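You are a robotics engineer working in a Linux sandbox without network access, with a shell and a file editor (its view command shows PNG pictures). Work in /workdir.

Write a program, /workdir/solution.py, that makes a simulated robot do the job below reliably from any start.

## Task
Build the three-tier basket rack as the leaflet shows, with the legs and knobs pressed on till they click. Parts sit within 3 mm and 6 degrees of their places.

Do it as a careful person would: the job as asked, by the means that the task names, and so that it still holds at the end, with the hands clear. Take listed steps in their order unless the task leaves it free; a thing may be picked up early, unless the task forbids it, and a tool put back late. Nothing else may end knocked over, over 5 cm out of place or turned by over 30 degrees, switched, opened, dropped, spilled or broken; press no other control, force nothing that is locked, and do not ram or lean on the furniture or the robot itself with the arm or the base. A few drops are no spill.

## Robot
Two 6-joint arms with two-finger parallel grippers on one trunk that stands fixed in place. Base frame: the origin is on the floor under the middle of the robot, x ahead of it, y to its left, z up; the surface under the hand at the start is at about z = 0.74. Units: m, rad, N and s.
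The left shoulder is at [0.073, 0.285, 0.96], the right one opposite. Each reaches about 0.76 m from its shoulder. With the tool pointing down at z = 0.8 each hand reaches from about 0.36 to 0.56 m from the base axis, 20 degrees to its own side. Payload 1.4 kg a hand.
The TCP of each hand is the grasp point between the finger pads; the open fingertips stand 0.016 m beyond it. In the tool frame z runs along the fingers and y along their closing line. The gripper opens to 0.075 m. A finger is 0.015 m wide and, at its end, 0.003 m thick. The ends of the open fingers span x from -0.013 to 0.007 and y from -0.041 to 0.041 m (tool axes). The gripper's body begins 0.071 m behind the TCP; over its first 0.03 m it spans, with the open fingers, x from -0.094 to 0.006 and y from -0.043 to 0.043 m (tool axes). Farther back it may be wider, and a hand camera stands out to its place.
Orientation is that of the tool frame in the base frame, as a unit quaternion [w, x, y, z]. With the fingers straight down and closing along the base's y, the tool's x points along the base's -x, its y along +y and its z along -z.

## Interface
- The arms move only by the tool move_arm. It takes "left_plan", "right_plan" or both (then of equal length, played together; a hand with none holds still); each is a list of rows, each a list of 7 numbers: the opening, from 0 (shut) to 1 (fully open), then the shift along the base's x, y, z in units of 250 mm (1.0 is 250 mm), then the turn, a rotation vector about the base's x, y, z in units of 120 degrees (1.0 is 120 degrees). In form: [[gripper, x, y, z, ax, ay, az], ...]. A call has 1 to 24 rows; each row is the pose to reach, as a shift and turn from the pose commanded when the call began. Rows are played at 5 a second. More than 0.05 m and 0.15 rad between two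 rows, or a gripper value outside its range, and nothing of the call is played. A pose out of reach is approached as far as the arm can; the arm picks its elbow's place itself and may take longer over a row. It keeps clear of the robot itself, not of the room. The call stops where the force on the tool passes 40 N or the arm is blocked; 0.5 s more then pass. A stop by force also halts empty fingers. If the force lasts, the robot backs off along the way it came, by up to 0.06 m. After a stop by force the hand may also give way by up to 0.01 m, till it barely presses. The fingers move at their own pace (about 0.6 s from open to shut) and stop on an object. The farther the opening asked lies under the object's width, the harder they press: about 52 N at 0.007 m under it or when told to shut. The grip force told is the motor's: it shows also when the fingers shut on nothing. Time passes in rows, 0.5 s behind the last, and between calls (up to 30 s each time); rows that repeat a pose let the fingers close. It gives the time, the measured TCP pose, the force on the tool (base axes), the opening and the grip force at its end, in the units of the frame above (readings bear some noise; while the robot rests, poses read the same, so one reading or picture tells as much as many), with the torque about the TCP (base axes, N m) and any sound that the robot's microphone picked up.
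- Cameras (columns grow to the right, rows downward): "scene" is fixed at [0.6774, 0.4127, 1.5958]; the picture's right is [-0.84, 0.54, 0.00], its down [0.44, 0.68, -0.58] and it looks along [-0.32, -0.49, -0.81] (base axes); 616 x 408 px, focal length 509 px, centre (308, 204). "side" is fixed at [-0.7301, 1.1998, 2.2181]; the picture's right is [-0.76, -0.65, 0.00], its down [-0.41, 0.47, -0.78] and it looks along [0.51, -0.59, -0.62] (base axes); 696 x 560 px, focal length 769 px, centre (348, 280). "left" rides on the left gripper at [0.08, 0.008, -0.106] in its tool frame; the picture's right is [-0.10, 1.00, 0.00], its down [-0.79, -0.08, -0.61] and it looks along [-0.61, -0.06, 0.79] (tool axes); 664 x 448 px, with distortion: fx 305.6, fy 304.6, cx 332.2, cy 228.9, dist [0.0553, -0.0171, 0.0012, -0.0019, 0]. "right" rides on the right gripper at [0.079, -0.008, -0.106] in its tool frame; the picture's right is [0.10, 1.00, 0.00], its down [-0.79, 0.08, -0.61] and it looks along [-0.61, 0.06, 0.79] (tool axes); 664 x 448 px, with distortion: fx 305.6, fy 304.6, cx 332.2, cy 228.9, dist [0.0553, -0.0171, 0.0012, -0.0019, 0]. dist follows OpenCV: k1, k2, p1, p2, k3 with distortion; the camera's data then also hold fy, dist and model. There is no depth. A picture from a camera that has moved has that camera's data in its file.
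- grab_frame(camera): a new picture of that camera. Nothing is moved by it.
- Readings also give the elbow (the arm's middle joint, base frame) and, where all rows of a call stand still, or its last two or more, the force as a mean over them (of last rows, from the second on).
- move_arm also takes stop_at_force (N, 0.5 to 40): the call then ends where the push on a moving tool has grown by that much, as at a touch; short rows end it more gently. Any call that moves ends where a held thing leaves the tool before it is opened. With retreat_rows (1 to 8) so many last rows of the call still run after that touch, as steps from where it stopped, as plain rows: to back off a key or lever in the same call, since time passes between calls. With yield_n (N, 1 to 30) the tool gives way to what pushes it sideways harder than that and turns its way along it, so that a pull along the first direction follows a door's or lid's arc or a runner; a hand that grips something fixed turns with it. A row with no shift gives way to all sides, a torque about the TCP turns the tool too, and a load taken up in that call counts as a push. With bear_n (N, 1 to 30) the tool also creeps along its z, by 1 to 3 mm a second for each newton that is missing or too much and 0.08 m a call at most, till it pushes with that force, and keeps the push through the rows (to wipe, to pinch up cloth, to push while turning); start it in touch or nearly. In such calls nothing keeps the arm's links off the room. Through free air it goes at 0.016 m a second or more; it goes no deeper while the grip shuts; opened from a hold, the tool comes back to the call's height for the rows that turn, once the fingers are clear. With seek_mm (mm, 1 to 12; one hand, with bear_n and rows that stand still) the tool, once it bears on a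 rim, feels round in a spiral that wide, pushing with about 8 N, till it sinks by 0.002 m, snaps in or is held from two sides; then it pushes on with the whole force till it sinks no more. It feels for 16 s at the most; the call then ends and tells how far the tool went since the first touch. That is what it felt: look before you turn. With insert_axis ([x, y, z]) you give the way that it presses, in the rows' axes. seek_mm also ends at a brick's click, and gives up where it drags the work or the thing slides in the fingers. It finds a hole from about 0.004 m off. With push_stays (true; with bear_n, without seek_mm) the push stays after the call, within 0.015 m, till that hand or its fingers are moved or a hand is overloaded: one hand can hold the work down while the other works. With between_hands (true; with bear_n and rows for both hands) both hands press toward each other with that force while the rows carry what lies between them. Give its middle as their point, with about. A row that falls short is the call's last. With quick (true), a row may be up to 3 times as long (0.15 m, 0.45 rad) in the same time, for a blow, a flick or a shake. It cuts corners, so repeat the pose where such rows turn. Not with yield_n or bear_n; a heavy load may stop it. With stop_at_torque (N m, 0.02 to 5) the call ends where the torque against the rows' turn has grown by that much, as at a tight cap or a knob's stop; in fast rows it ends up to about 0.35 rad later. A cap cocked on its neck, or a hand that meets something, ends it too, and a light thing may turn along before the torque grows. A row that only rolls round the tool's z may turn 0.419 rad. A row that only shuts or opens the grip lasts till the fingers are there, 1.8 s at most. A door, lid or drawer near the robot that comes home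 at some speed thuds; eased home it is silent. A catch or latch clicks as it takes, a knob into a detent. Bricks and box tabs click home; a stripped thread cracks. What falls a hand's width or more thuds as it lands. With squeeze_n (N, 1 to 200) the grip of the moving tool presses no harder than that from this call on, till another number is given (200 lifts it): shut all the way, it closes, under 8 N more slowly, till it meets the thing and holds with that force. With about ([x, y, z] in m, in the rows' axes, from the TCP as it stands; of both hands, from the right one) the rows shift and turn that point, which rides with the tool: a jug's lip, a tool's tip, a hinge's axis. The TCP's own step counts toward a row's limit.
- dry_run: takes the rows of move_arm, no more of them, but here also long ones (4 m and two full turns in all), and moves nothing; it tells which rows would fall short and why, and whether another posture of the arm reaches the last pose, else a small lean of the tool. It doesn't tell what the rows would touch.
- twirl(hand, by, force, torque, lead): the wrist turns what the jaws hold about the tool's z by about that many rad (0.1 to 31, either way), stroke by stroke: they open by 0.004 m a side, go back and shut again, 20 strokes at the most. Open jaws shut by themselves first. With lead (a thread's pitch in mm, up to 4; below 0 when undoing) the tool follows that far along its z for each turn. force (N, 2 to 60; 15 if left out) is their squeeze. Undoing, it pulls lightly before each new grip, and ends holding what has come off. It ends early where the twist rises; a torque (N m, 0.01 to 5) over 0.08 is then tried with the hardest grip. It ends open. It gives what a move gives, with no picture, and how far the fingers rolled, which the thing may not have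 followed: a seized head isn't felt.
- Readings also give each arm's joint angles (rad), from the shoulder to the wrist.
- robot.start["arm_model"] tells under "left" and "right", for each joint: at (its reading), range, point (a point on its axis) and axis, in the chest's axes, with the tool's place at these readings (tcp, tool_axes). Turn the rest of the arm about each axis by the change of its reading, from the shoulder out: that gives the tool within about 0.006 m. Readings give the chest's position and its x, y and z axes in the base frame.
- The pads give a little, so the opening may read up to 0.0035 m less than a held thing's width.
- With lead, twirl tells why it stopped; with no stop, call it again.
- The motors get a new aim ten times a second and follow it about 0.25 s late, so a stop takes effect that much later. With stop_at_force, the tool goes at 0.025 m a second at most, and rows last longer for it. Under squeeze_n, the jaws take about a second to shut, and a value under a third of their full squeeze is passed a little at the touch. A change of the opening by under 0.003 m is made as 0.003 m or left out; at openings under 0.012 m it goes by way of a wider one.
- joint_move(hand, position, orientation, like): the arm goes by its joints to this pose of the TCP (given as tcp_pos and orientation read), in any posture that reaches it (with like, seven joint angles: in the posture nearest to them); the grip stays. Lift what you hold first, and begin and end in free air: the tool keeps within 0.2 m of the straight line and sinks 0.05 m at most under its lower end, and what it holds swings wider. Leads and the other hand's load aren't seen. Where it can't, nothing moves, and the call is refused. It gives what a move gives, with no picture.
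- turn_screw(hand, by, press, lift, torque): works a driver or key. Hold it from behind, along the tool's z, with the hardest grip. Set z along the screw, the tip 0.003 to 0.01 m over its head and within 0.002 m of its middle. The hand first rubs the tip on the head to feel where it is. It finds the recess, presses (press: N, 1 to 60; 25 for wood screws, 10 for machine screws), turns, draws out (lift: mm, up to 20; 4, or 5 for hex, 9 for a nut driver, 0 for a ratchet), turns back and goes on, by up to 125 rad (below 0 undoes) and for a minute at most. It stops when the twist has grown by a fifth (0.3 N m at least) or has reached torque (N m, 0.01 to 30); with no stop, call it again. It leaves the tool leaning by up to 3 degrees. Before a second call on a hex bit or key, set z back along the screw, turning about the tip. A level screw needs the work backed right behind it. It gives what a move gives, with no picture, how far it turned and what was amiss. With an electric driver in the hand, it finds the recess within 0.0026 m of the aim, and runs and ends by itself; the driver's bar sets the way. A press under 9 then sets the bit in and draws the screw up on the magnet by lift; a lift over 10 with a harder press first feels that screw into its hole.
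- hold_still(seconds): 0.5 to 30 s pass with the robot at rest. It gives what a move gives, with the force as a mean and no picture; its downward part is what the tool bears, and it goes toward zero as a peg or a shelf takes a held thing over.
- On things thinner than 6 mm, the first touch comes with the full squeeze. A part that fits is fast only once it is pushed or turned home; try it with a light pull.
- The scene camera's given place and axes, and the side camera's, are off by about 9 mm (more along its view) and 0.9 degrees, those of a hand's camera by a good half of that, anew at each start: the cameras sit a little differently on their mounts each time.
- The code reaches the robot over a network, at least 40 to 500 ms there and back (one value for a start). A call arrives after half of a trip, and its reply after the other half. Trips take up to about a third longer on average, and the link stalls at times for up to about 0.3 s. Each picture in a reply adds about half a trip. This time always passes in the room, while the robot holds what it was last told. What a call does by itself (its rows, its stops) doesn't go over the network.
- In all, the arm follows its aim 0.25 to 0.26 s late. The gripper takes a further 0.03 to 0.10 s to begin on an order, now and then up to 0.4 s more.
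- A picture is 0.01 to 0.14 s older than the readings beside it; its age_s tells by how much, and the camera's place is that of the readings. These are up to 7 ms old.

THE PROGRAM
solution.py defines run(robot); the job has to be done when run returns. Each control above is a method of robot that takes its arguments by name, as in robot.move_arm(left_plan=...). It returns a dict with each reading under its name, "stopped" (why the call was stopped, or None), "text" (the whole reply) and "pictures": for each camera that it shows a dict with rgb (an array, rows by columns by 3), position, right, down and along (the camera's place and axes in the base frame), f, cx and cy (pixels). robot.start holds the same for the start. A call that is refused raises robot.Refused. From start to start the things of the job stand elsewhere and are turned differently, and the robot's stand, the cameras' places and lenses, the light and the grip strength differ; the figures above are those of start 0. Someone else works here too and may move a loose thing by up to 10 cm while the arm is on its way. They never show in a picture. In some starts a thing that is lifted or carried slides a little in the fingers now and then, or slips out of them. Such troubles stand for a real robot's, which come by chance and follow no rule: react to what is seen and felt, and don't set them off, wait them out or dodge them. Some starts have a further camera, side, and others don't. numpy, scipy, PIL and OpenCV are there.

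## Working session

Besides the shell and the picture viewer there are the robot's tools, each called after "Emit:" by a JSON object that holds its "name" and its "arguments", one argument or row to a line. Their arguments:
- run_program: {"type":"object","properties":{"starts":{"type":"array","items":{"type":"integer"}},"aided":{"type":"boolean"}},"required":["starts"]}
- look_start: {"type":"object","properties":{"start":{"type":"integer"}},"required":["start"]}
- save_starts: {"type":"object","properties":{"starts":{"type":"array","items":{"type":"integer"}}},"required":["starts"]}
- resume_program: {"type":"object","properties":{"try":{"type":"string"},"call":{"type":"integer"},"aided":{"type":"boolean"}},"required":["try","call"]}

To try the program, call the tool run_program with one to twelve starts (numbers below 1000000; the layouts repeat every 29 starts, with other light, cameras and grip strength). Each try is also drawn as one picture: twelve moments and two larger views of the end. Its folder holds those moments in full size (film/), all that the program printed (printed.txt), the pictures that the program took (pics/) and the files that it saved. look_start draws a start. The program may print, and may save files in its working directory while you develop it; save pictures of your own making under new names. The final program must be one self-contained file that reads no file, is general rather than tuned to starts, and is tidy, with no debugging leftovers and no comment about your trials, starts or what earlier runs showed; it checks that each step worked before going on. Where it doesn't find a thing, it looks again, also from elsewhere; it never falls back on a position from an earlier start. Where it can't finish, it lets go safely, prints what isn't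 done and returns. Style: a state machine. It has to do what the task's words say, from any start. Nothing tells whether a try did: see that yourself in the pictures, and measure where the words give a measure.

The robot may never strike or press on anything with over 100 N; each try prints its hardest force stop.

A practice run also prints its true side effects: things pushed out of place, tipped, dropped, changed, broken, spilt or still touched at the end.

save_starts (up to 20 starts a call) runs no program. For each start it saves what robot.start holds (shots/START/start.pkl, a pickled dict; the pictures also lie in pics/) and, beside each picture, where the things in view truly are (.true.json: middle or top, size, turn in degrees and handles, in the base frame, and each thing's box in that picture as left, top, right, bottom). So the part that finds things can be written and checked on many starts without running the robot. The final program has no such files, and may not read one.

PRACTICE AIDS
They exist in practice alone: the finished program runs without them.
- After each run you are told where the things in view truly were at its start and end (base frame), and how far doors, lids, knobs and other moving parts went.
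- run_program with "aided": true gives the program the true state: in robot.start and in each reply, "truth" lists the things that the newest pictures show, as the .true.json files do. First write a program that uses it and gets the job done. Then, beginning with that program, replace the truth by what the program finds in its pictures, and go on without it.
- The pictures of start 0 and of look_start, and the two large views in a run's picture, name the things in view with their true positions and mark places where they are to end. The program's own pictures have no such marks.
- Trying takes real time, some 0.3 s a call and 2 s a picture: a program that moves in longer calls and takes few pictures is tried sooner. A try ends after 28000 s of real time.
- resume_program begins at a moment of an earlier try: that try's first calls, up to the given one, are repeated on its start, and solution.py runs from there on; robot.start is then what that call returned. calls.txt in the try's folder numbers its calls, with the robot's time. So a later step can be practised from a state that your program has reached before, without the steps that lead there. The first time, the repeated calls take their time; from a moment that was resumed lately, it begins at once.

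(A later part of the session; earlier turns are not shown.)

```bash
cd /workdir && cat src/i_*.py src/j_*.py
```

```text
# ---------------------------------------------------------------- planning

STANDOFF = 0.045
CAMERA = np.array([0.08, 0, -0.106])
RANDOM = np.random.default_rng(1)


class Stance:
    """An arm with a grasp on a part: the part's pose, the arm's angles, how much this is disliked, the part or seat
    that it is at, and angles that it passes on its way in and out."""

    def __init__(self, arm, grasp, place, q, cost, sweep=()):
        self.arm, self.grasp, self.place, self.q, self.cost = arm, grasp, place, q, cost
        self.tool = place @ grasp.tool
        self.at, self.sweep = None, np.array([q, *sweep])

    def balls(self):
        centres, radii = self.arm.balls(self.sweep, self.grasp.opening)
        return centres.reshape(-1, 3), np.tile(radii, len(centres))

    def clearance(self, shape, place):
        centres, radii = self.balls()
        return (shape.distance(apply(inv(place), centres)) - radii).min()


class Stroke(Stance):
    """The shut fingers come down on the far side of a part and rake it nearer. The tool goes through four poses."""

    def __init__(self, arm, part, tools, sweep, cost):
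        super().__init__(arm, Grasp(inv(part.world()) @ tools[1], 0, 0), part.world(), sweep[1], cost, sweep)
        self.tools = tools
        self.raked = apply(pose(tools[2, :3, 3] - tools[1, :3, 3] + 5 * MM * EZ) @ part.world(), part.kind.skin)

    def balls(self):
        centres, radii = super().balls()
        return np.vstack([centres, self.raked]), np.append(radii, np.zeros(len(self.raked)))


class Plan:
    """How a part gets to a goal: taken up, perhaps given to the other hand and received there, and put in place.
    A plan with no put is a stroke."""

    def __init__(self, take, put=None, give=None, receive=None):
        self.take, self.put, self.give, self.receive = take, put, give, receive
        self.cost = take.cost + (put.cost if put else 0) + (1.5 + give.cost + receive.cost if give else 0)


def backed(tools, distance):
    return tools @ pose(-distance * EZ)


def raised(tools, height):
    return pose(height * EZ) @ tools


def strain(q, slack):
    """How much a posture is disliked."""
    return 0.04 / np.maximum(slack, 0.02) + 0.15 * q[..., 4] ** 2 + 0.04 * q[..., 5] ** 2


class Planner:
    def __init__(self, world):
        self.world = world
        self.pairs = {}

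    def stances(self, arm, grasps, places, rise, skip, mating=False, press=0.0):
        """For each grasp that the arm can take on a part, and raise it with, the best stance. The places are poses of
        the part that look alike. When mating, the camera must see under the part; press is a force to be exerted."""
        tools = places[None] @ np.array([grasp.tool for grasp in grasps])[:, None]
        which, spin = np.nonzero(tools[..., 2, 2] < -0.45)
        tools = tools[which, spin]
        q, slack = arm.solve(tools)
        ok = slack > 0.1
        which, spin, tools, q, slack = (a[ok] for a in (which, spin, tools, q, slack))
        up, up_slack = arm.solve(raised(tools, rise))
        back, back_slack = arm.solve(backed(tools, STANDOFF))
        slack = np.minimum(slack, np.minimum(up_slack, back_slack) + 0.06)
        if press:
            slack = np.minimum(slack, arm.slack(q + arm.pushing(q, places[0, :3, 3], -press * EZ)) + 0.1)
        cost = strain(q, slack) + 1.5 * (1 + tools[:, 2, 2]) + np.array([grasp.cost for grasp in grasps])[which]
        if mating:
            sight = unit(tools[:, :3, 3] + tools[:, :3, :3] @ CAMERA - tools[:, :3, 3] + 0.04 * EZ)
            cost += np.maximum(sight[:, 2] - 0.8, 0) * 8 + np.maximum(0.4 - slack, 0) * 4
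        order = [k for k in np.argsort(cost) if slack[k] > 0.1]
        queues, best = {}, {}
        for k in order:
            queues.setdefault(which[k], []).append(k)
        parked = arm.other.balls(arm.other.parking, OPEN)
        for rank in (0, 1, 3, 6, 10):
            chosen = np.array([queue[rank] for j, queue in queues.items()
                               if len(queue) > rank and (j not in best or cost[queue[rank]] + 0.15 < best[j].cost)], int)
            openings, room = np.array([grasps[j].opening for j in which[chosen]]), np.full(len(chosen), 0.02)
            for angles, spare in ((q, 0), ((2 * q + back) / 3, 1 * MM), (back, 6 * MM), (up, 1 * MM)):
                ok = room > 1.5 * MM
                if ok.any():
                    balls = arm.balls(angles[chosen[ok]], openings[ok])
                    room[ok] = np.minimum(room[ok], self.world.room(*balls, skip, parked, 0.02 + spare) - spare)
            for k, clear in zip(chosen, room):
                total = cost[k] + 1.2 * MM / max(clear, MM) - 0.03
                if clear > 1.5 * MM and total < (best[which[k]].cost if which[k] in best else np.inf):
                    best[which[k]] = Stance(arm, grasps[which[k]], places[spin[k]], q[k], total, (back[k], up[k]))
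        return sorted(best.values(), key=lambda stance: stance.cost)

    def strokes(self, arm, part, skip):
        """The strokes with which an arm can rake a part toward its foot. A leg that points at the arm, with its far end
        about out of reach, may be pushed round by its near end."""
        middle = part.middle() * [1, 1, 0]
        outward = (middle - arm.foot) * [1, 1, 0]
        found, along = self.strokes_from(arm, part, middle, unit(outward), skip), part.world()[:3, 2]
        if part.kind is LEG and abs(along @ unit(outward)) > 0.85 and np.linalg.norm(outward) > 0.685:
            along = along * np.sign(along @ outward)
            for side in (-1, 1):
                for stroke in self.strokes_from(arm, part, middle - 0.018 * along, side * cross(EZ, along), skip):
                    stroke.cost += 1.5 + 0.3 * (side * middle[1] < 0)
                    found.append(stroke)
        return found

    def strokes_from(self, arm, part, point, outward, skip):
        """The strokes that come from a direction and cross a part at a point. Fingers that lie flat can only roll a round
        part, and must stop before their tips have passed its top."""
        top, line = apply(part.world(), part.shape.corners)[:, 2].max(), np.arange(-part.shape.radius, part.shape.radius, MM)
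        depths = part.shape.distance(apply(inv(part.world()), point + (top - 3 * MM) * EZ + line[:, None] * outward))
        ridge = line[depths < max(depths.min(), 0) + MM]
        hollows = [at for at in ridge[0] + [0.012, 0.025, 0.05] if at < ridge[-1] and np.interp(at, line, depths) > 5 * MM]
        beyond, tilt, roll, pull, dip = (grid.ravel() for grid in np.meshgrid(
            hollows + list(ridge[-1] + np.array([2, 5, 9, 13, 18]) * MM), np.arange(20, 67, 3) * DEG,
            np.array([-100, -90, -70, -35, 0, 35, 70, 90, 100]) * DEG, [0.06, 0.035, 0.016], [0.025, 0.008]))
        azimuth = math.atan2(*(point - arm.foot)[1::-1])
        axes = turns(azimuth, 2) @ turns(math.pi - tilt, 1) @ turns(roll, 2)
        bottoms = gripper_balls(poses(np.zeros(3), axes), 0.0)[..., 2] - HAND[:, 3]
        low = np.maximum(top - dip, TABLE + 4 * MM)
        points = point + beyond[:, None] * outward - 14 * MM * axes[..., 2] * [1, 1, 0]
        points[:, 2] = low - bottoms[:, HAND[:, 2] > 0].min(1)
        lift, back = (top + 0.015 - low)[:, None] * EZ, pull[:, None] * outward
        tools = poses(np.stack([points + lift, points, points - back, points - back + lift], 1), axes[:, None])
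        q, slack = arm.solve(tools)
        ok = (slack.min(1) > 0.04) & (points[:, 2] + bottoms[:, HAND[:, 2] < -0.025].min(1) > np.maximum(low - 6 * MM, TABLE + 7 * MM))
        if ridge[-1] - ridge[0] < 0.025:
            ok &= (tilt < 52 * DEG) | (pull < 2 * (beyond - ridge.mean()) - 6 * MM)
        ok &= (tilt > 52 * DEG) | (pull > 0.03) & (dip > 0.02)
        cost = (4.5 + 1.5 * tilt + 20 * np.minimum(beyond.max() - beyond, 0.03) - 25 * pull - 20 * dip
                + 0.3 * strain(q[:, 1], slack.min(1)))
        order = [k for k in np.argsort(cost) if ok[k]]
        parked, found = arm.other.balls(arm.other.parking, OPEN), []
        for k in order[:20] + order[20::len(order) // 30 + 1]:
            stroke = Stroke(arm, part, tools[k], q[k], cost[k])
            if self.world.room(*stroke.balls(), skip, parked) > 2 * MM:
                found.append(stroke)
        return found

    def connect(self, kind, takes, puts, skip, passing=True):
        """The best plan from any of the takes to any of the puts."""
        direct = [Plan(take, put) for take in takes for put in puts if take.grasp is put.grasp and take.arm is put.arm]
        best = min(direct, key=lambda plan: plan.cost, default=None)
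        for arm in self.world.arms if passing else ():
            gives = [take for take in takes if take.arm is arm][:45]
            receives = [put for put in puts if put.arm is not arm][:30]
            if gives and receives:
                best = self.hand_over(kind, gives, receives, skip, best)
        return best

    def meetings(self, kind, first, second):
        """The poses, in the first hand's axes, at which a second hand can take a part from it, and how tight they are."""
        if (first, second) not in self.pairs:
            tools = inv(first.tool) @ kind.spins[::3 if kind.fold > 2 else 1] @ second.tool
            room = np.full(len(tools), FAR)
            for giver_back, opening, taker_back in ((0, first.opening, 0), (0, first.width, 0.015), (0.015, first.opening, 0)):
                ok = room > 3 * MM
                if ok.any():
                    giver = gripper_balls(pose(-giver_back * EZ), opening)
                    taker = gripper_balls(backed(tools[ok], taker_back), second.opening)
                    gaps = ball_room(taker.reshape(-1, 3), giver, HAND[:, 3]).reshape(ok.sum(), -1) - HAND[:, 3]
                    room[ok] = np.minimum(room[ok], gaps.min(1))
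            self.pairs[first, second] = [(tool, 4 * MM / clear) for tool, clear in zip(tools, room) if clear > 3 * MM]
        return self.pairs[first, second]

    def offers(self, arm, skip):
        """Tool poses at which an arm may hold something out to the other one, with their angles and costs."""
        n = 2500
        points = RANDOM.uniform([0.27, -0.2, 0.83], [0.46, 0.2, 1.08], (n, 3))
        azimuth = np.arctan2(points[:, 1] - arm.foot[1], points[:, 0] - arm.foot[0])
        tilt, swing, roll = RANDOM.uniform([-10, -50, -105], [85, 50, 105], (n, 3)).T * DEG
        tools = poses(points, turns(azimuth, 2) @ turns(math.pi - tilt, 1) @ turns(swing, 0) @ turns(roll, 2))
        q, slack = arm.solve(tools)
        slack = np.minimum(slack, arm.solve(backed(tools, STANDOFF))[1] + 0.06)
        cost = strain(q, slack) + 4 * (points[:, 2] - 0.83) + 8 * np.maximum(0.33 - points[:, 0], 0)
        for body in self.world.standing():
            if body.kind is BASKET and body not in skip:
                local = np.abs(apply(inv(body.world()), points))
                cost += 0.7 * ((local[:, 0] < 0.125) & (local[:, 1] < 0.095))
        best = [k for k in np.argsort(cost) if slack[k] > 0.15][:1200]
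        ok = self.world.room(*arm.balls(q[best], 0.04), skip) > 0.025
        return tools[best][ok], q[best][ok], cost[best][ok]

    def hand_over(self, kind, takes, puts, skip, best):
        """A plan by way of the other hand, if there is one that beats the best so far."""
        giver, taker = takes[0].arm, puts[0].arm
        pairs = sorted(((take, put) for take in takes for put in puts), key=lambda pair: pair[0].cost + pair[1].cost)
        offers, budget = None, 500
        for take, put in pairs:
            base = take.cost + put.cost + 1.5
            if budget < 0 or (best and base + 1.2 > best.cost):
                break
            for relative, tightness in self.meetings(kind, take.grasp, put.grasp):
                tools, qs, costs = offers = offers or self.offers(giver, skip)
                budget -= 4 if best else 1
                likely = np.flatnonzero(tools[:, 2, :3] @ relative[:3, 2] < 0.1)
                q, slack = taker.solve(tools[likely] @ relative)
                back, back_slack = taker.solve(backed(tools[likely] @ relative, STANDOFF))
                slack = np.minimum(slack, back_slack + 0.06)
                extra = strain(q, slack) + tightness
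                total = np.where(slack > 0.15, base + costs[likely] + extra, np.inf)
                for k in np.argsort(total)[:3]:
                    if total[k] >= (best.cost if best else np.inf):
                        break
                    place = tools[likely[k]] @ inv(take.grasp.tool)
                    holding = giver.balls(qs[likely[k]], take.grasp.width, apply(inv(take.grasp.tool), kind.skin))
                    coming = taker.balls(np.array([q[k], back[k]]), put.grasp.opening)
                    bare = giver.balls(qs[likely[k]], take.grasp.width)
                    if (self.world.room(*holding, skip) > 0.025 and self.world.room(*coming, skip).min() > 0.02
                            and self.world.room(*coming, skip, bare).min() > 3 * MM):
                        received = tools[likely[k]] @ relative @ inv(put.grasp.tool)
                        best = Plan(take, put, Stance(giver, take.grasp, place, qs[likely[k]], costs[likely[k]]),
                                    Stance(taker, put.grasp, received, q[k], extra[k]))
                        break
        return best

    def lifted(self, arm, q, height):
        """Angles that hold the tool higher, and nearer to the arm's foot if they must."""
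        tool = arm.tool(q)
        inward = unit((arm.foot - tool[:3, 3]) * [1, 1, 0])
        for pull in (0, 0.25, 0.5, 1):
            angles, slack = arm.solve(pose(height * (EZ + pull * inward)) @ tool)
            if slack > 0.04:
                return angles
        return q - [0, 2 * height, 0, 0, 0, 0]

    def route(self, arm, goal, opening, skip=(), margin=0.02):
        """Angles that lead the arm and its load to the goal with room to spare, or None."""
        start, load = arm.q, arm.load()
        other = arm.other.balls(arm.other.q, arm.other.opening, arm.other.load())
        tips, radii = arm.balls(np.array([start, goal]), opening, load)
        ends = self.world.room(tips, radii, skip, other) - 1.5 * MM

        def clear(corners):
            centres = arm.balls(spaced(corners, 0.03), opening, load)[0]
            gone, left = (np.linalg.norm(centres[:, :8] - tip[:8], axis=2).max(1) for tip in tips)
            needed = np.minimum(margin, np.minimum(ends[0] + 0.15 * gone, ends[1] + 0.15 * left))
            return (self.world.room(centres, radii, skip, other) >= needed).all()

        def exits(q):
            return ([[]] + [[self.lifted(arm, q, height)] for height in (0.04, 0.08, 0.14, 0.22)]
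                    + [[self.lifted(arm, q, 0.03), self.lifted(arm, q, height)] for height in (0.1, 0.2)]
                    + [[angles] for angles, slack in zip(*arm.solve(np.array([backed(arm.tool(q), d) for d in (0.05, 0.1)])))
                       if slack > 0.04])

        outs = [[start] + way for way in exits(start) if not way or clear([start] + way)]
        ins = [way[::-1] + [goal] for way in exits(goal) if not way or clear(way[::-1] + [goal])]
        options = sorted((a + b for a in outs for b in ins), key=length_of)
        for corners in options[:30]:
            if clear(corners):
                return corners
        return self.wander(arm, outs, ins, clear) or (self.route(arm, goal, opening, skip, 0.008) if margin > 0.01 else None)

    @staticmethod
    def wander(arm, outs, ins, clear):
        """Grow ways at random from both ends of a route till two of them meet, and cut the corners that aren't needed."""
        ends = np.array([outs[0][0], ins[0][-1], arm.parking])
        low = np.maximum(ends.min(0) - [0.4, 0.6, 0.3, 0.6, 0.4, 0.4], arm.limits[:, 0] + 0.1)
        high = np.minimum(ends.max(0) + 0.4, arm.limits[:, 1] - 0.1)
        trees = [list(outs), [way[::-1] for way in ins]]
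        for turn in range(300):
            aim, reached = RANDOM.uniform(low, high), []
            for tree in trees[::(-1) ** turn]:
                way = min(tree, key=lambda way: length_of([way[-1], aim]))
                if not reached:
                    aim = way[-1] + (aim - way[-1]) * min(RANDOM.uniform(0.08, 0.6) / length_of([way[-1], aim]), 1)
                if abs(aim[4]) > 1.25 or aim[2] < 0.3 or not clear([way[-1], aim]):
                    break
                reached.append(way + [aim])
                tree.append(reached[-1])
            if len(reached) == 2:
                corners = trees[0][-1] + trees[1][-1][-2::-1]
                for k in range(len(corners) - 2, 0, -1):
                    if clear([corners[k - 1], corners[k + 1]]):
                        del corners[k]
                return corners
        return None


LEVERS = np.array([1.0, 1.0, 0.8, 0.55, 0.45, 0.35])


def length_of(corners):
    return np.linalg.norm(np.diff(corners, axis=0) * LEVERS, axis=1).sum()


def spaced(corners, step):
    """Angles along a path of corners, at most a step apart."""
    path = [np.asarray(corners[0])]
    for a, b in zip(corners, corners[1:]):
        n = int(length_of([a, b]) / step) + 1
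        path += [a + (b - a) * (k + 1) / n for k in range(n)]


# ---------------------------------------------------------------- talking to the robot

SHAKE = np.array([9, 25, -22, 24, 16, 14]) * 1e-3


class Trouble(Exception):
    """A step didn't go as planned."""


class Lost(Trouble):
    """The rack isn't where it was."""


class Stopped(Trouble):
    """A move ended early."""


class Slipped(Trouble):
    """A part has left the fingers."""
    arm = part = None


class Rig:
    """The two arms and the cameras. The joints are springs with friction, so the motors are told to aim beyond where
    a joint should go, and are shaken to rest where it must be exact."""

    def __init__(self, robot):
        self.robot = robot
        self.arms = [Arm(side, robot.start) for side in ("left", "right")]
        self.cameras = {}
        self.tables = {}
        self.clicks = 0
        for arm, other in zip(self.arms, self.arms[::-1]):
            arm.other = other
            picture = robot.start["pictures"][arm.side]
            view = View(picture, inv(arm.reading) @ camera_pose(picture), arm.node)
            Fit([view], {view: [4.5 * MM] * 3 + [0.006] * 3}, arm.fingers(), reach=30)
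            arm.mount = view.place

    def play(self, arm, aims, opening=None):
        """Have the motors aim at these angles, one after the other."""
        arm.opening = min(arm.opening if opening is None else opening, OPEN)
        rows = self.rows(arm, np.clip(aims, arm.limits[:, 0] + 0.015, arm.limits[:, 1] - 0.015))
        while rows:
            start = arm.commanded(arm.aim)
            steps = [gap(tool, start) for tool in arm.commanded(np.array(rows[:24]))]
            steps = list(itertools.takewhile(lambda step: np.linalg.norm(step[3:]) < 2.0, steps))
            plan = [[float(x) for x in (arm.opening / OPEN, *step[:3] / 0.25, *step[3:] / (120 * DEG))] for step in steps]
            try:
                reply = self.robot.move_arm(**{arm.side + "_plan": plan})
            except self.robot.Refused as refusal:
                raise Trouble(f"a move was refused: {refusal}")
            short = re.search(r"out of reach\D*(\d+)", reply["text"])
            played = max(int(short[1]), 1) if short else len(plan)
            arm.aim, rows = rows[played - 1], rows[played:]
            self.hear(reply)
            if reply["stopped"] or short:
                arm.aim, arm.adrift = arm.q, True
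                rows = self.rows(arm, rows)
            self.feel()
            if reply["stopped"]:
                raise Stopped(f"the {arm.side} arm was stopped: {reply['stopped']}")

    @staticmethod
    def rows(arm, aims):
        """These aims, with more between them wherever a step would be too long for a row."""
        rows, ahead = [arm.aim], list(aims)[::-1]
        while ahead:
            step = gap(arm.commanded(ahead[-1]), arm.commanded(rows[-1]))
            if np.linalg.norm(step[:3]) < 0.048 and np.linalg.norm(step[3:]) < 0.145:
                rows.append(ahead.pop())
            else:
                ahead.append((rows[-1] + ahead[-1]) / 2)
        return rows[1:]

    def feel(self):
        """Check that each hand still has what it took."""
        for arm in self.arms:
            if arm.held and arm.width < 0.4 * arm.grasp.width:
                slip = Slipped(f"the {arm.held.kind.name} has slipped out of the {arm.side} hand")
                slip.arm, slip.part, arm.held, arm.sag = arm, arm.held, None, SAG
                raise slip

    def hear(self, reply):
        for arm in self.arms:
            arm.read(reply)
            arm.update()
        self.clicks += sum(str(reply.get("heard")).count(sound) for sound in ("click", "snap"))

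    @staticmethod
    def paced(arm, corners):
        """Angles along a path of corners, as far apart as the rows may be, with a soft start and end."""
        path = [corners[0]]
        for a, b in zip(corners, corners[1:]):
            tools = arm.commanded(np.linspace(a, b, 7))
            steps = np.array([gap(*pair) for pair in zip(tools, tools[1:])])
            rows = 6 * max(np.linalg.norm(steps[:, :3], axis=1).max() / 0.04, np.linalg.norm(steps[:, 3:], axis=1).max() / 0.13)
            path += list(np.linspace(a, b, int(rows) + 2)[1:])
        if length_of(path[-2:]) > 0.035:
            path.insert(-1, 0.3 * path[-2] + 0.7 * path[-1])
        if length_of(path[:2]) > 0.035 and arm.held:
            path.insert(1, 0.7 * path[0] + 0.3 * path[1])

    def draw(self, arm, path, opening, shake):
        """Draw the joints along a path against their friction; with shake, end by shaking them to rest."""
        aims, lead = [], np.zeros(6)
        for q, step in zip(path[1:], np.diff(path, axis=0)):
            way = np.clip(step / 0.003, -1, 1)
            lead = way + (1 - np.abs(way)) * lead
            aims.append(q + lead * arm.friction(q))
        swing = SHAKE + arm.friction(path[-1]) - FRICTION
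        aims += [path[-1] + swing * size * (-1) ** k for k, size in enumerate(np.arange(shake, 0.01, -0.125))]
        self.play(arm, np.array(aims + [path[-1]] * (shake > 0)) - arm.sag, opening)

    def move(self, arm, corners, opening=None, shake=0.0):
        """Go along a path of corners. If the arm is stopped, it goes back a little along the way it came."""
        path = self.paced(arm, [arm.q] + list(corners))
        try:
            self.draw(arm, path, opening, shake)
        except Stopped:
            reached = np.linalg.norm((path - arm.q) * LEVERS, axis=1).argmin()
            way = [q for q in path[:reached + 1][::-1] if length_of([q, arm.q]) < 0.15]
            self.draw(arm, self.paced(arm, [arm.q] + way + [arm.q] * (not way)), None, 0.5)
            raise
        if arm.adrift and shake > 0.7 and not (arm.held and arm.held.kind is BASKET):
            arm.aim, arm.adrift = arm.q - arm.sag, False
        if shake >= 1:  # DEV
            log("  sag", (arm.q - arm.aim) * 1e3, "miss", arm.jacobian(arm.q)[:3] @ (arm.q - path[-1]) * 1e3)

    def push(self, arm, q, point, force, shake=0.0):
        """From these angles, push with a force at a point of the held part and ease off."""
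        lean = arm.pushing(q, point, force)
        shares = [(0.3, 0), (0.65, 0), (1, 1), (1, -1), (1, 0.7), (1, -0.4), (0.5, 0), (0.2, 0), (0.04, 0), (0.04, 0)]
        self.play(arm, [q - arm.sag + lean * share + SHAKE * shake * size for share, size in shares])

    def grip(self, arm, opening):
        self.play(arm, [arm.aim] * 2, opening)

    def picture(self, camera):
        return self.robot.grab_frame(camera=camera)["pictures"][camera]

    def toned(self, view, camera):
        colour = view.table_colour()
        if colour is not None:
            self.tables[camera] = colour.astype(np.float32)
        view.table = self.tables.get(camera, view.table)
        return view

    def look(self, arm):
        """A picture from a hand's camera, with the arms left out, but for the other's fingers if they hold something."""
        view = View(self.picture(arm.side), arm.mount, arm.node)
        view.cover(arm.gripper() + ([] if arm.other.held else arm.other.gripper()), 2)
        centres, radii = arm.other.balls(arm.other.q, arm.other.width)
        view.cover_balls(centres[radii > 0.02], radii[radii > 0.02])
        return self.toned(view, arm.side)

    def overlook(self, camera):
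        """A picture from a fixed camera, with the arms left out."""
        picture = self.picture(camera)
        view = View(picture, self.cameras.setdefault(camera, camera_pose(picture)))
        for arm in self.arms:
            centres, radii = arm.balls(arm.q, arm.width)
            view.cover_balls(centres, radii + 0.015)
        return self.toned(view, camera)


class Mover:
    """Moves an arm through free air, with the other one out of its way."""

    def __init__(self, rig, planner):
        self.rig, self.planner = rig, planner

    def reach(self, arm, q, opening=None, skip=(), shake=0.0):
        """Go to these angles by any free way, and say whether there was one."""
        if not arm.other.held and q is not arm.parking:
            self.park(arm.other)
        corners = self.planner.route(arm, q, arm.width if opening is None else max(opening, arm.width), skip)
        if corners:
            self.rig.move(arm, corners[1:], opening, shake)
        return bool(corners)

    def travel(self, arm, q, opening=None, skip=(), shake=0.0):
        if not self.reach(arm, q, opening, skip, shake):
            raise Trouble(f"the {arm.side} arm finds no free way")

    def park(self, arm):
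        if length_of([arm.q, arm.parking]) > 0.08:
            self.travel(arm, arm.parking)

    def glide(self, arm, *tools, shake=0.0, step=10 * MM):
        """Take the tool in straight lines through poses nearby."""
        path = []
        for start, end in zip((arm.node.place,) + tools, tools):
            way = gap(end, start)
            count = int(np.linalg.norm(way * [1, 1, 1, 0.1, 0.1, 0.1]) / step) + 1
            path += [arm.angles(nudge(start, way * (k + 1) / count)) for k in range(count)]
        self.rig.move(arm, path, shake=shake)
```

```bash
cd /workdir && cat src/l_*.py
```

```text
# ---------------------------------------------------------------- the rack

PITCH = 101.2 * MM
STUD = 12 * MM
HOVER = 20 * MM
PRESSES = (19, 23, 27, 31)


class Seat(Node):
    """Where a part is to go. Over the last `depth` of its way down it slides on to what is there. A cup is brought
    in sideways, along its seat's y, till it leans on the wall."""

    def __init__(self, kind, colour, place, parent=None, depth=0.0):
        super().__init__(place, parent)
        self.kind, self.colour, self.depth = kind, colour, depth
        self.ghost = Part(kind, colour, np.eye(4), self)
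        self.part = None
        self.rise = depth + HOVER * (1.5 if kind is BASKET and parent else 1)
        self.clicks = parent is not None and kind in (LEG, KNOB)
        self.sideways = EY * (parent is not None and kind is CUP)

    def takes(self, part):
        return (self.kind, self.colour) == (part.kind, part.colour)

    def over(self, height, short=0.0):
        return raised(self.world() @ pose(-short * self.sideways), height)


def leaflet():
    """The leaflet's steps, each a list of seats. The first seat is the rack's site on the bench."""
    steps, basket = [], None
    for colour, post in zip(TIERS, [(LEG, "white"), (LEG, "white"), (KNOB, "black")]):
        basket = Seat(BASKET, colour, pose(PITCH * EZ), basket, STUD if basket else 0.0)
        steps += [[basket], [Seat(DIVIDER, "white", flat_pose(0, 0, FLOOR, 90 * DEG), basket, 36 * MM)],
                  [Seat(*post, pose(point), basket, STUD) for point in POSTS]]
    return steps + [[Seat(CUP, "blue", flat_pose(end * 113 * MM, 0, 0, end * 90 * DEG), basket, 16 * MM) for end in (-1, 1)]]


# ---------------------------------------------------------------- what the hands do

ARM_PLAY = np.array([1.5 * MM] * 3 + [0.3 * DEG] * 3)
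PINCH_PLAY = np.array([3 * MM, 0.4 * MM, 3 * MM, 0.7 * DEG, 4 * DEG, 0.7 * DEG])
EDGE_ON_PLAY = PINCH_PLAY * [0.001, 1, 0.001, 1, 0.001, 1]
SLIDES = lattice((9, 0.75), 0, (9, 1.5), 0, (15, 1.875), 0)
WIDE_SLIDES = lattice((24, 1.5), 0, (24, 3), 0, (60, 3.75), 0)
SHIFTS = lattice((9, 1), (9, 1), (9, 1.5), 0, 0, 0)
SKIDS = lattice((24, 1.5), (24, 1.5), 0, 0, 0, (6, 1.5))


def lift_of(part):
    return 0.03 if part.world()[2, 3] > TABLE + 4 * MM and part.kind in (DIVIDER, BASKET, CUP) else 0.02


def size_of(way):
    """The length of a nudge, a degree counting about as much as a millimetre."""
    return np.linalg.norm(way * [1, 1, 1, 0.05, 0.05, 0.05])


class Hands:
    def __init__(self, rig, world, planner, mover, scout):
        self.rig, self.world, self.planner, self.mover, self.scout = rig, world, planner, mover, scout

    def take(self, stance):
        """Look at a part from close by, grip it and lift it."""
        arm, grasp, part = stance.arm, stance.grasp, stance.at
        arm.trim = np.eye(4)
        for _ in range(3):
            before = stance.tool
            self.mover.travel(arm, arm.angles(backed(before, STANDOFF)), grasp.opening, shake=0.75)
            self.scout.focus(arm, part)
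            place = part.kind.nearest_spin(part.world(), stance.place)
            stances = self.planner.stances(arm, [grasp], place[None], lift_of(part), [part])
            if not stances:
                raise Trouble(f"there is no room to grip the {part.kind.name} that way")
            stance = stances[0]
            log("restance", gap(stance.tool, before) * S6)
            if size_of(gap(stance.tool, before)) < 8 * MM:
                break
        lift = lift_of(part)
        self.close(arm, part, grasp, stance.place)
        self.mover.glide(arm, raised(arm.node.place, lift))
        arm.trim = np.eye(4)
        arm.update()
        if part.kind is BASKET:
            self.find_held(self.rig.look(arm), arm)

    def rake(self, stroke):
        """Look at a part from close by, rake it nearer and look for it again."""
        arm, part = stroke.arm, stroke.at
        arm.trim = np.eye(4)
        self.rig.grip(arm, 0.0)
        self.mover.travel(arm, stroke.sweep[1], shake=0.75)
        self.scout.focus(arm, part, 0.4)
        strokes = self.planner.strokes(arm, part, [part])
        if not strokes:
            raise Trouble(f"there is no room to rake the {part.kind.name} nearer")
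        stroke = min(strokes, key=lambda new: new.cost + 30 * size_of(gap(new.tool, stroke.tool)))
        self.mover.travel(arm, stroke.sweep[1], shake=0.75)
        self.scout.forget(part)
        self.mover.glide(arm, *stroke.tools[1:3], step=4 * MM)
        log("raked", gap(arm.node.place, stroke.tools[2]) * S6, arm.force)
        self.mover.glide(arm, stroke.tools[3], shake=0.75)
        self.scout.observe(self.rig.look(arm))

    def close(self, arm, part, grasp, place):
        """Move in and shut the fingers on a part that is at this pose."""
        self.mover.glide(arm, backed(place @ grasp.tool, 0.025), place @ grasp.tool, shake=0.625)
        log("at grasp", gap(arm.node.place, place @ grasp.tool) * S6)
        self.rig.grip(arm, 0.0)
        log("closed", arm.width * 1e3, grasp.width * 1e3)
        if not max(grasp.width - 4.5 * MM, MM) < arm.width < grasp.width + 2 * MM:
            self.rig.grip(arm, grasp.opening)
            self.mover.glide(arm, backed(arm.node.place, STANDOFF))
            raise Trouble(f"the fingers didn't get the {part.kind.name}")
        self.world.remove(part)
        self.world.parts.append(part)
        part.credit(1.0)
        off = gap(inv(arm.node.place) @ place @ grasp.tool, np.eye(4))
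        arm.pinch.place = nudge(np.eye(4), off * [1, 0, 1, 0, 1, 0])
        part.place, part.parent = inv(grasp.tool), arm.pinch
        arm.held, arm.grasp = part, grasp

    def hand_over(self, give, receive):
        """One hand holds the part out, and the other takes it."""
        giver, taker, part = give.arm, receive.arm, give.arm.held
        self.mover.travel(giver, give.q, shake=0.75)
        self.sight(giver)
        taker.trim = np.eye(4)
        place = part.kind.nearest_spin(part.world(), receive.place)
        self.mover.travel(taker, taker.angles(backed(place @ receive.grasp.tool, STANDOFF)), receive.grasp.opening, shake=0.75)
        view = self.rig.look(taker)
        before = giver.node.place  # DEV
        seen = locate(view, [part], {giver.node: 1.5 * ARM_PLAY}, self.world.bodies() + giver.gripper(), (SHIFTS, 3))
        log("  pass fit", gap(giver.node.place, before) * S6, f"shown {seen.shown:.2f} score {seen.score:.2f} edges {seen.edges:.2f}")
        show(view, [part], giver.gripper())
        if seen.edges < MADE_OUT or seen.shown < 0.3:
            raise Trouble(f"the {taker.side} hand can't make out the {part.kind.name}")
        giver.trim = giver.node.place @ inv(giver.tool(giver.q))
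        self.close(taker, part, receive.grasp, part.kind.nearest_spin(part.world(), receive.place))
        self.let_go(giver)
        self.mover.park(giver)

    def let_go(self, arm):
        """Open the fingers and draw them back."""
        arm.held, arm.sag = None, SAG
        self.rig.grip(arm, arm.grasp.opening)
        self.mover.glide(arm, backed(arm.node.place, STANDOFF))

    def holding(self, arm):
        """The stance of an arm with the grasp that it turns out to have."""
        part = arm.held
        arm.grasp = Grasp(inv(arm.pinch.place @ part.place), arm.grasp.width, 0)
        arm.pinch.place, part.place = np.eye(4), inv(arm.grasp.tool)
        stance = Stance(arm, arm.grasp, part.world(), arm.q, 0)
        stance.at = part
        return stance

    def find_held(self, view, arm):
        """Find how the part lies in the fingers, and return the play it was given, or None if it can't be made out.
        A hand sees its own divider only edge-on."""
        part, play, searches = arm.held, PINCH_PLAY, (SLIDES, WIDE_SLIDES)
        if part.kind is BASKET:
            searches = (3, 30) + searches
        elif part.kind is DIVIDER:
            play, searches = EDGE_ON_PLAY, (3,)
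        before = arm.pinch.place  # DEV
        seen = locate(view, [part], {arm.pinch: play}, self.world.bodies(), searches)
        log("  held", part.kind.name, f"shown {seen.shown:.2f} score {seen.score:.2f} edges {seen.edges:.2f}", gap(arm.pinch.place, before) * S6)
        if size_of(gap(arm.pinch.place, np.eye(4))) > 9 * MM:
            show(view, [part], self.world.bodies())
            raise Trouble(f"the {part.kind.name} has slid in the fingers")
        return play if seen.edges > MADE_OUT or part.kind is DIVIDER else None

    def look_across(self, arm, seat):
        """Have the other hand look at the face of a divider that is held over its seat, to find how it lies in the fingers."""
        view = self.scout.face(arm.other, arm.held, arm.held.world()[:3, 1])
        self.mover.park(arm.other)
        others = self.world.bodies() + arm.fingers()
        log("  across view", bool(view))
        if view and locate(view, [seat.parent.part], {view: 2 * ARM_PLAY}, others, (12, 3, SKIDS)).edges > MADE_OUT:
            before = arm.pinch.place  # DEV
            locate(view, [arm.held], {arm.pinch: PINCH_PLAY}, others, (SLIDES, WIDE_SLIDES), 0.65)
            seen = Evidence(view, arm.held, others)  # DEV
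            log("  ACROSS", f"facing {unit(arm.held.middle() - view.world()[:3, 3]) @ arm.held.world()[:3, 1]:.2f} shown {seen.shown:.2f} score {seen.score:.2f} edges {seen.edges:.2f}", gap(arm.pinch.place, before) * S6)
            show(view, [arm.held, seat.parent.part], others)

    def find_rack(self, view, arm, basket):
        """Find where the hand is by a basket of the rack. Returns the play of what was moved, and the parts to see."""
        free = {basket.chain()[-1]: loose(3 * MM, 2 * DEG, 0.01 * MM, 0.01 * DEG), arm.node: ARM_PLAY}
        free.setdefault(basket, loose(0.5 * MM, 0.3 * DEG, 0.5 * MM, 0.3 * DEG))
        parts = sorted((part for part in self.world.parts if part.built and basket in part.chain()),
                       key=lambda part: part is not basket.part)
        priors = [node.place for node in free]  # DEV
        seen = locate(view, parts[:1], free, self.world.bodies(), (12, 3, 30, SKIDS))
        log("  rack", f"shown {seen.shown:.2f} score {seen.score:.2f} edges {seen.edges:.2f}", [gap(n.place, p) * S6 for n, p in zip(free, priors)])
        if seen.edges < MADE_OUT:
            show(view, parts, self.world.bodies())
            raise Lost(f"the {basket.colour} basket isn't where it was")
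        return free, parts

    def sight(self, arm, seat=None, held=True):
        """Find in a picture how the part lies in the fingers, and where the hand is by the basket that has the seat."""
        view = self.rig.look(arm)
        if held and (play := self.find_held(view, arm)) is None:
            show(view, [arm.held], self.world.bodies())
            raise Trouble(f"the {arm.held.kind.name} in the fingers can't be made out")
        free, bodies = self.find_rack(view, arm, seat.parent) if seat else ({}, [])
        if held:
            free[arm.pinch], bodies = play, [arm.held] + bodies
        Fit([view], free, bodies, self.world.bodies(), reach=3)
        arm.trim = arm.node.place @ inv(arm.tool(arm.q))
        show(view, bodies, self.world.bodies())

    def tool_for(self, arm, place):
        """The tool's pose that has the held part at a pose that looks like this one."""
        return arm.held.kind.nearest_spin(place, arm.held.world()) @ inv(arm.pinch.place @ arm.held.place)

    def miss(self, arm, place):
        return gap(arm.held.world(), arm.held.kind.nearest_spin(place, arm.held.world()))

    def hover(self, stance):
        """Carry the part to just over its seat."""
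        arm, seat = stance.arm, stance.at
        place = seat.kind.nearest_spin(seat.over(seat.rise, 12 * MM), stance.place)
        self.mover.travel(arm, arm.angles(place @ inv(arm.pinch.place @ arm.held.place)), shake=1.0)
        if seat.kind is BASKET and not arm.adrift:
            arm.sag = np.clip(arm.q - arm.aim, -0.06, 0.06)

    def lay(self, stance):
        """Set the held part down on the bench."""
        arm, part, seat = stance.arm, stance.arm.held, stance.at
        self.hover(stance)
        self.find_held(self.rig.look(arm), arm)
        self.mover.glide(arm, self.tool_for(arm, seat.over(4 * MM)))
        self.mover.glide(arm, self.tool_for(arm, seat.over(-1.5 * MM)), shake=0.5, step=3 * MM)
        log("laid", self.miss(arm, seat.world()) * S6)
        if self.miss(arm, seat.world())[2] > 7 * MM:
            self.withdraw(arm, seat)
            raise Trouble(f"something lies under the {part.kind.name}")
        part.place, part.parent = part.kind.level(part.world(), part.kind.nearest_spin(seat.world(), part.world())), None
        self.let_go(arm)
        self.scout.focus(arm, part)

    def peek(self, arm, seat):
        """Look past a held basket, from wherever nearby most of the rack's top shows."""
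        view, centre = self.rig.look(arm), self.tool_for(arm, seat.over(seat.rise))
        others, here, options = self.world.bodies(), arm.node.place, []
        below = [part for part in self.world.parts if part.built and seat.parent in part.chain()]
        for shift in np.vstack([ring(0, 0, 0, radius, 12) for radius in (0.04, 0.06, 0.08, 0.1)]):
            q, slack = arm.solve(inv(arm.trim) @ pose(shift) @ centre)
            if slack > 0.05 and self.world.room(*arm.balls(spaced([arm.q, q], 0.03), arm.width, arm.load()))[1:].min() > 6 * MM:
                arm.node.place = pose(shift) @ centre
                count = sum(len(view.outline(part, others)[0]) for part in below)
                options.append((min(count, 550) - 2500 * np.linalg.norm(shift), arm.node.place))
        arm.node.place = here
        log("peek", max([round(count) for count, _ in options] + [-999]))
        self.mover.glide(arm, max(options, key=lambda option: option[0], default=(0, centre))[1], shake=1.0)
        self.sight(arm, seat)
        self.mover.glide(arm, self.tool_for(arm, seat.over(seat.rise - 5 * MM)))

    def align(self, arm, seat, dither):
        """Bring the part to just over where it starts to slide on."""
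        for _ in range(3):
            self.mover.glide(arm, self.tool_for(arm, dither @ seat.over(seat.depth + 4 * MM, 5 * MM)), shake=1.0)
            sag = np.clip(arm.q - arm.aim, -0.06, 0.06)
            self.sight(arm, None if seat.kind is BASKET else seat)
            miss = self.miss(arm, dither @ seat.over(seat.depth + 4 * MM, 5 * MM))
            log("aligned", miss * S6)
            if size_of(miss * [1, 1, 0.3, 0.5, 0.5, 1]) < 1.1 * MM:
                break
            arm.sag = (arm.sag + sag) / 2

    def sink(self, arm, seat, dither, start, end):
        """Lower the part gently from one height to another, wiggle it if it sticks, and say whether it got there."""
        above, tool = (self.tool_for(arm, dither @ seat.over(height, -2 * MM)) for height in (start, end))
        self.mover.glide(arm, above, tool, step=2.5 * MM)
        log("down", end * 1e3, self.miss(arm, seat.world()) * S6, arm.force)
        point = (arm.node.place[:3, 3] + seat.world()[:3, 3]) / 2 if seat.kind is BASKET else seat.world()[:3, 3]
        nudging = -(0.5 if end else 3.5) * EZ
        self.rig.push(arm, arm.angles(tool), point, nudging, shake=0.7)
        log("nudged", self.miss(arm, seat.world()) * S6, arm.force)
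        stuck = self.miss(arm, seat.over(end))[2]
        if stuck < 7 * MM:
            return True
        for way in 4.5 * MM * self.bearings(arm, seat):
            self.rig.push(arm, arm.angles(pose(way + (stuck - 6 * MM) * EZ) @ tool), point, -EZ, shake=0.7)
            log("wiggled", self.miss(arm, seat.world()) * S6, arm.force)
            if self.miss(arm, seat.over(end))[2] < stuck - 3 * MM:
                self.rig.push(arm, arm.angles(tool), point, nudging, shake=0.7)
                break
        return self.miss(arm, seat.over(end))[2] < 7 * MM

    def enter(self, arm, seat, dither):
        """Lower the part, a long way in stages, and say whether a picture shows that it went on."""
        heights = [seat.depth + 3 * MM] + [23 * MM, 12 * MM] * (seat.kind is DIVIDER) + [0]
        for start, end in zip(heights, heights[1:]):
            if not self.sink(arm, seat, dither, start, end):
                break
        self.sight(arm, None if seat.kind is BASKET else seat, held=not seat.clicks and seat.kind is not DIVIDER)
        miss = self.miss(arm, seat.world())
        log("seen", miss * S6)
        return (np.linalg.norm(miss[:3] * ([0.6, 0.6, 1] if seat.clicks else 1)) < 6 * MM
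                and np.linalg.norm(miss[3:]) < (2.5 if seat.kind is BASKET else 7) * DEG)

    @staticmethod
    def bearings(arm, seat):
        """Four level directions; the first two lie along the camera's line of sight, where it judges worst."""
        along = unit((seat.world()[:3, 3] - apply(arm.node.place, CAMERA)) * [1, 1, 0])
        return np.array([-along, along, cross(along, EZ), cross(EZ, along)])

    def slide_on(self, arm, seat):
        """Try till the part goes on, each time a little aside of the last."""
        clicks = self.rig.clicks
        for way in [np.zeros(3)] * (2 if seat.kind is DIVIDER else 1) + list(self.bearings(arm, seat)):
            self.sight(arm, None if seat.kind is BASKET else seat)
            if seat.kind is BASKET:
                self.peek(arm, seat)
            elif seat.kind is DIVIDER:
                self.look_across(arm, seat)
                self.sight(arm, seat)
            self.align(arm, seat, pose(2.5 * MM * way))
            if self.enter(arm, seat, pose(2.5 * MM * way)) or seat.clicks and self.rig.clicks > clicks:
                return
            if seat.kind is DIVIDER and self.miss(arm, seat.world())[2] < seat.depth - 6 * MM:
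                self.unwedge(arm, seat)
            self.withdraw(arm, seat)
        raise Trouble(f"the {seat.kind.name} won't go on")

    def unwedge(self, arm, seat):
        """Set straight a divider that went in askew, lest it take the basket along when it is drawn out."""
        self.look_across(arm, seat)
        self.mover.glide(arm, self.tool_for(arm, seat.over(self.miss(arm, seat.world())[2])), shake=1.0, step=2.5 * MM)

    def withdraw(self, arm, seat):
        height = seat.rise - max(self.miss(arm, seat.world())[2], 0)
        if height > 3 * MM:
            self.mover.glide(arm, raised(arm.node.place, height), shake=0.75)

    def press(self, arm, seat, clicks):
        """Press harder and harder till the part clicks. The push leans toward the rack's middle, lest the rack tip."""
        point, site = seat.world()[:3, 3], seat.chain()[-1].world()[:3, 3]
        way = unit(unit((site - point) * [1, 1, 0]) * 0.1 - EZ)
        q = arm.angles(raised(arm.node.place, -self.miss(arm, seat.world())[2]))
        for force in PRESSES:
            self.rig.push(arm, q, point, force * way)
            log("pressed", force, self.rig.clicks - clicks, self.miss(arm, seat.world()) * S6)
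            if self.rig.clicks > clicks:
                return
        raise Trouble(f"the {seat.kind.name} doesn't click")

    def mate(self, stance):
        """Slide the held part on to its seat, press it home if it is to click, and let go."""
        arm, part, seat = stance.arm, stance.arm.held, stance.at
        self.hover(stance)
        clicks = self.rig.clicks
        try:
            self.slide_on(arm, seat)
            if seat.clicks:
                self.press(arm, seat, clicks)
        except Trouble:
            if not (seat.clicks and self.rig.clicks > clicks):
                if arm.held:
                    self.withdraw(arm, seat)
                raise
        part.place, part.parent = seat.kind.nearest_spin(seat.world(), part.world()), None
        arm.held = None

    def check(self, arm, part, seat):
        """Whether a picture shows the part on its seat; None if it doesn't show the part."""
        view, others = self.rig.look(arm), self.world.bodies()
        free, bodies = ({}, []) if seat.kind is BASKET else self.find_rack(view, arm, seat.parent)
        part.place = seat.kind.nearest_spin(seat.world(), part.place)
        play = loose(2 * MM, 2 * DEG, 2 * MM, 2 * DEG)
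        seen = locate(view, [part], {part: play}, others, (3, SHIFTS) + (30,) * (part.colour != "white"))
        Fit([view], {part: play, **free}, [part] + bodies, others, reach=3)
        miss = gap(part.place, seat.kind.nearest_spin(seat.world(), part.place))
        log("CHECK", part.kind.name, f"shown {seen.shown:.2f} score {seen.score:.2f} edges {seen.edges:.2f}", miss * S6)
        show(view, [part] + bodies, others)
        if seen.edges > MADE_OUT:
            return bool(np.abs(miss[:3]).max() < 4 * MM and np.abs(miss[3:]).max() < (2 if seat.kind is BASKET else 5) * DEG)
        return None
```

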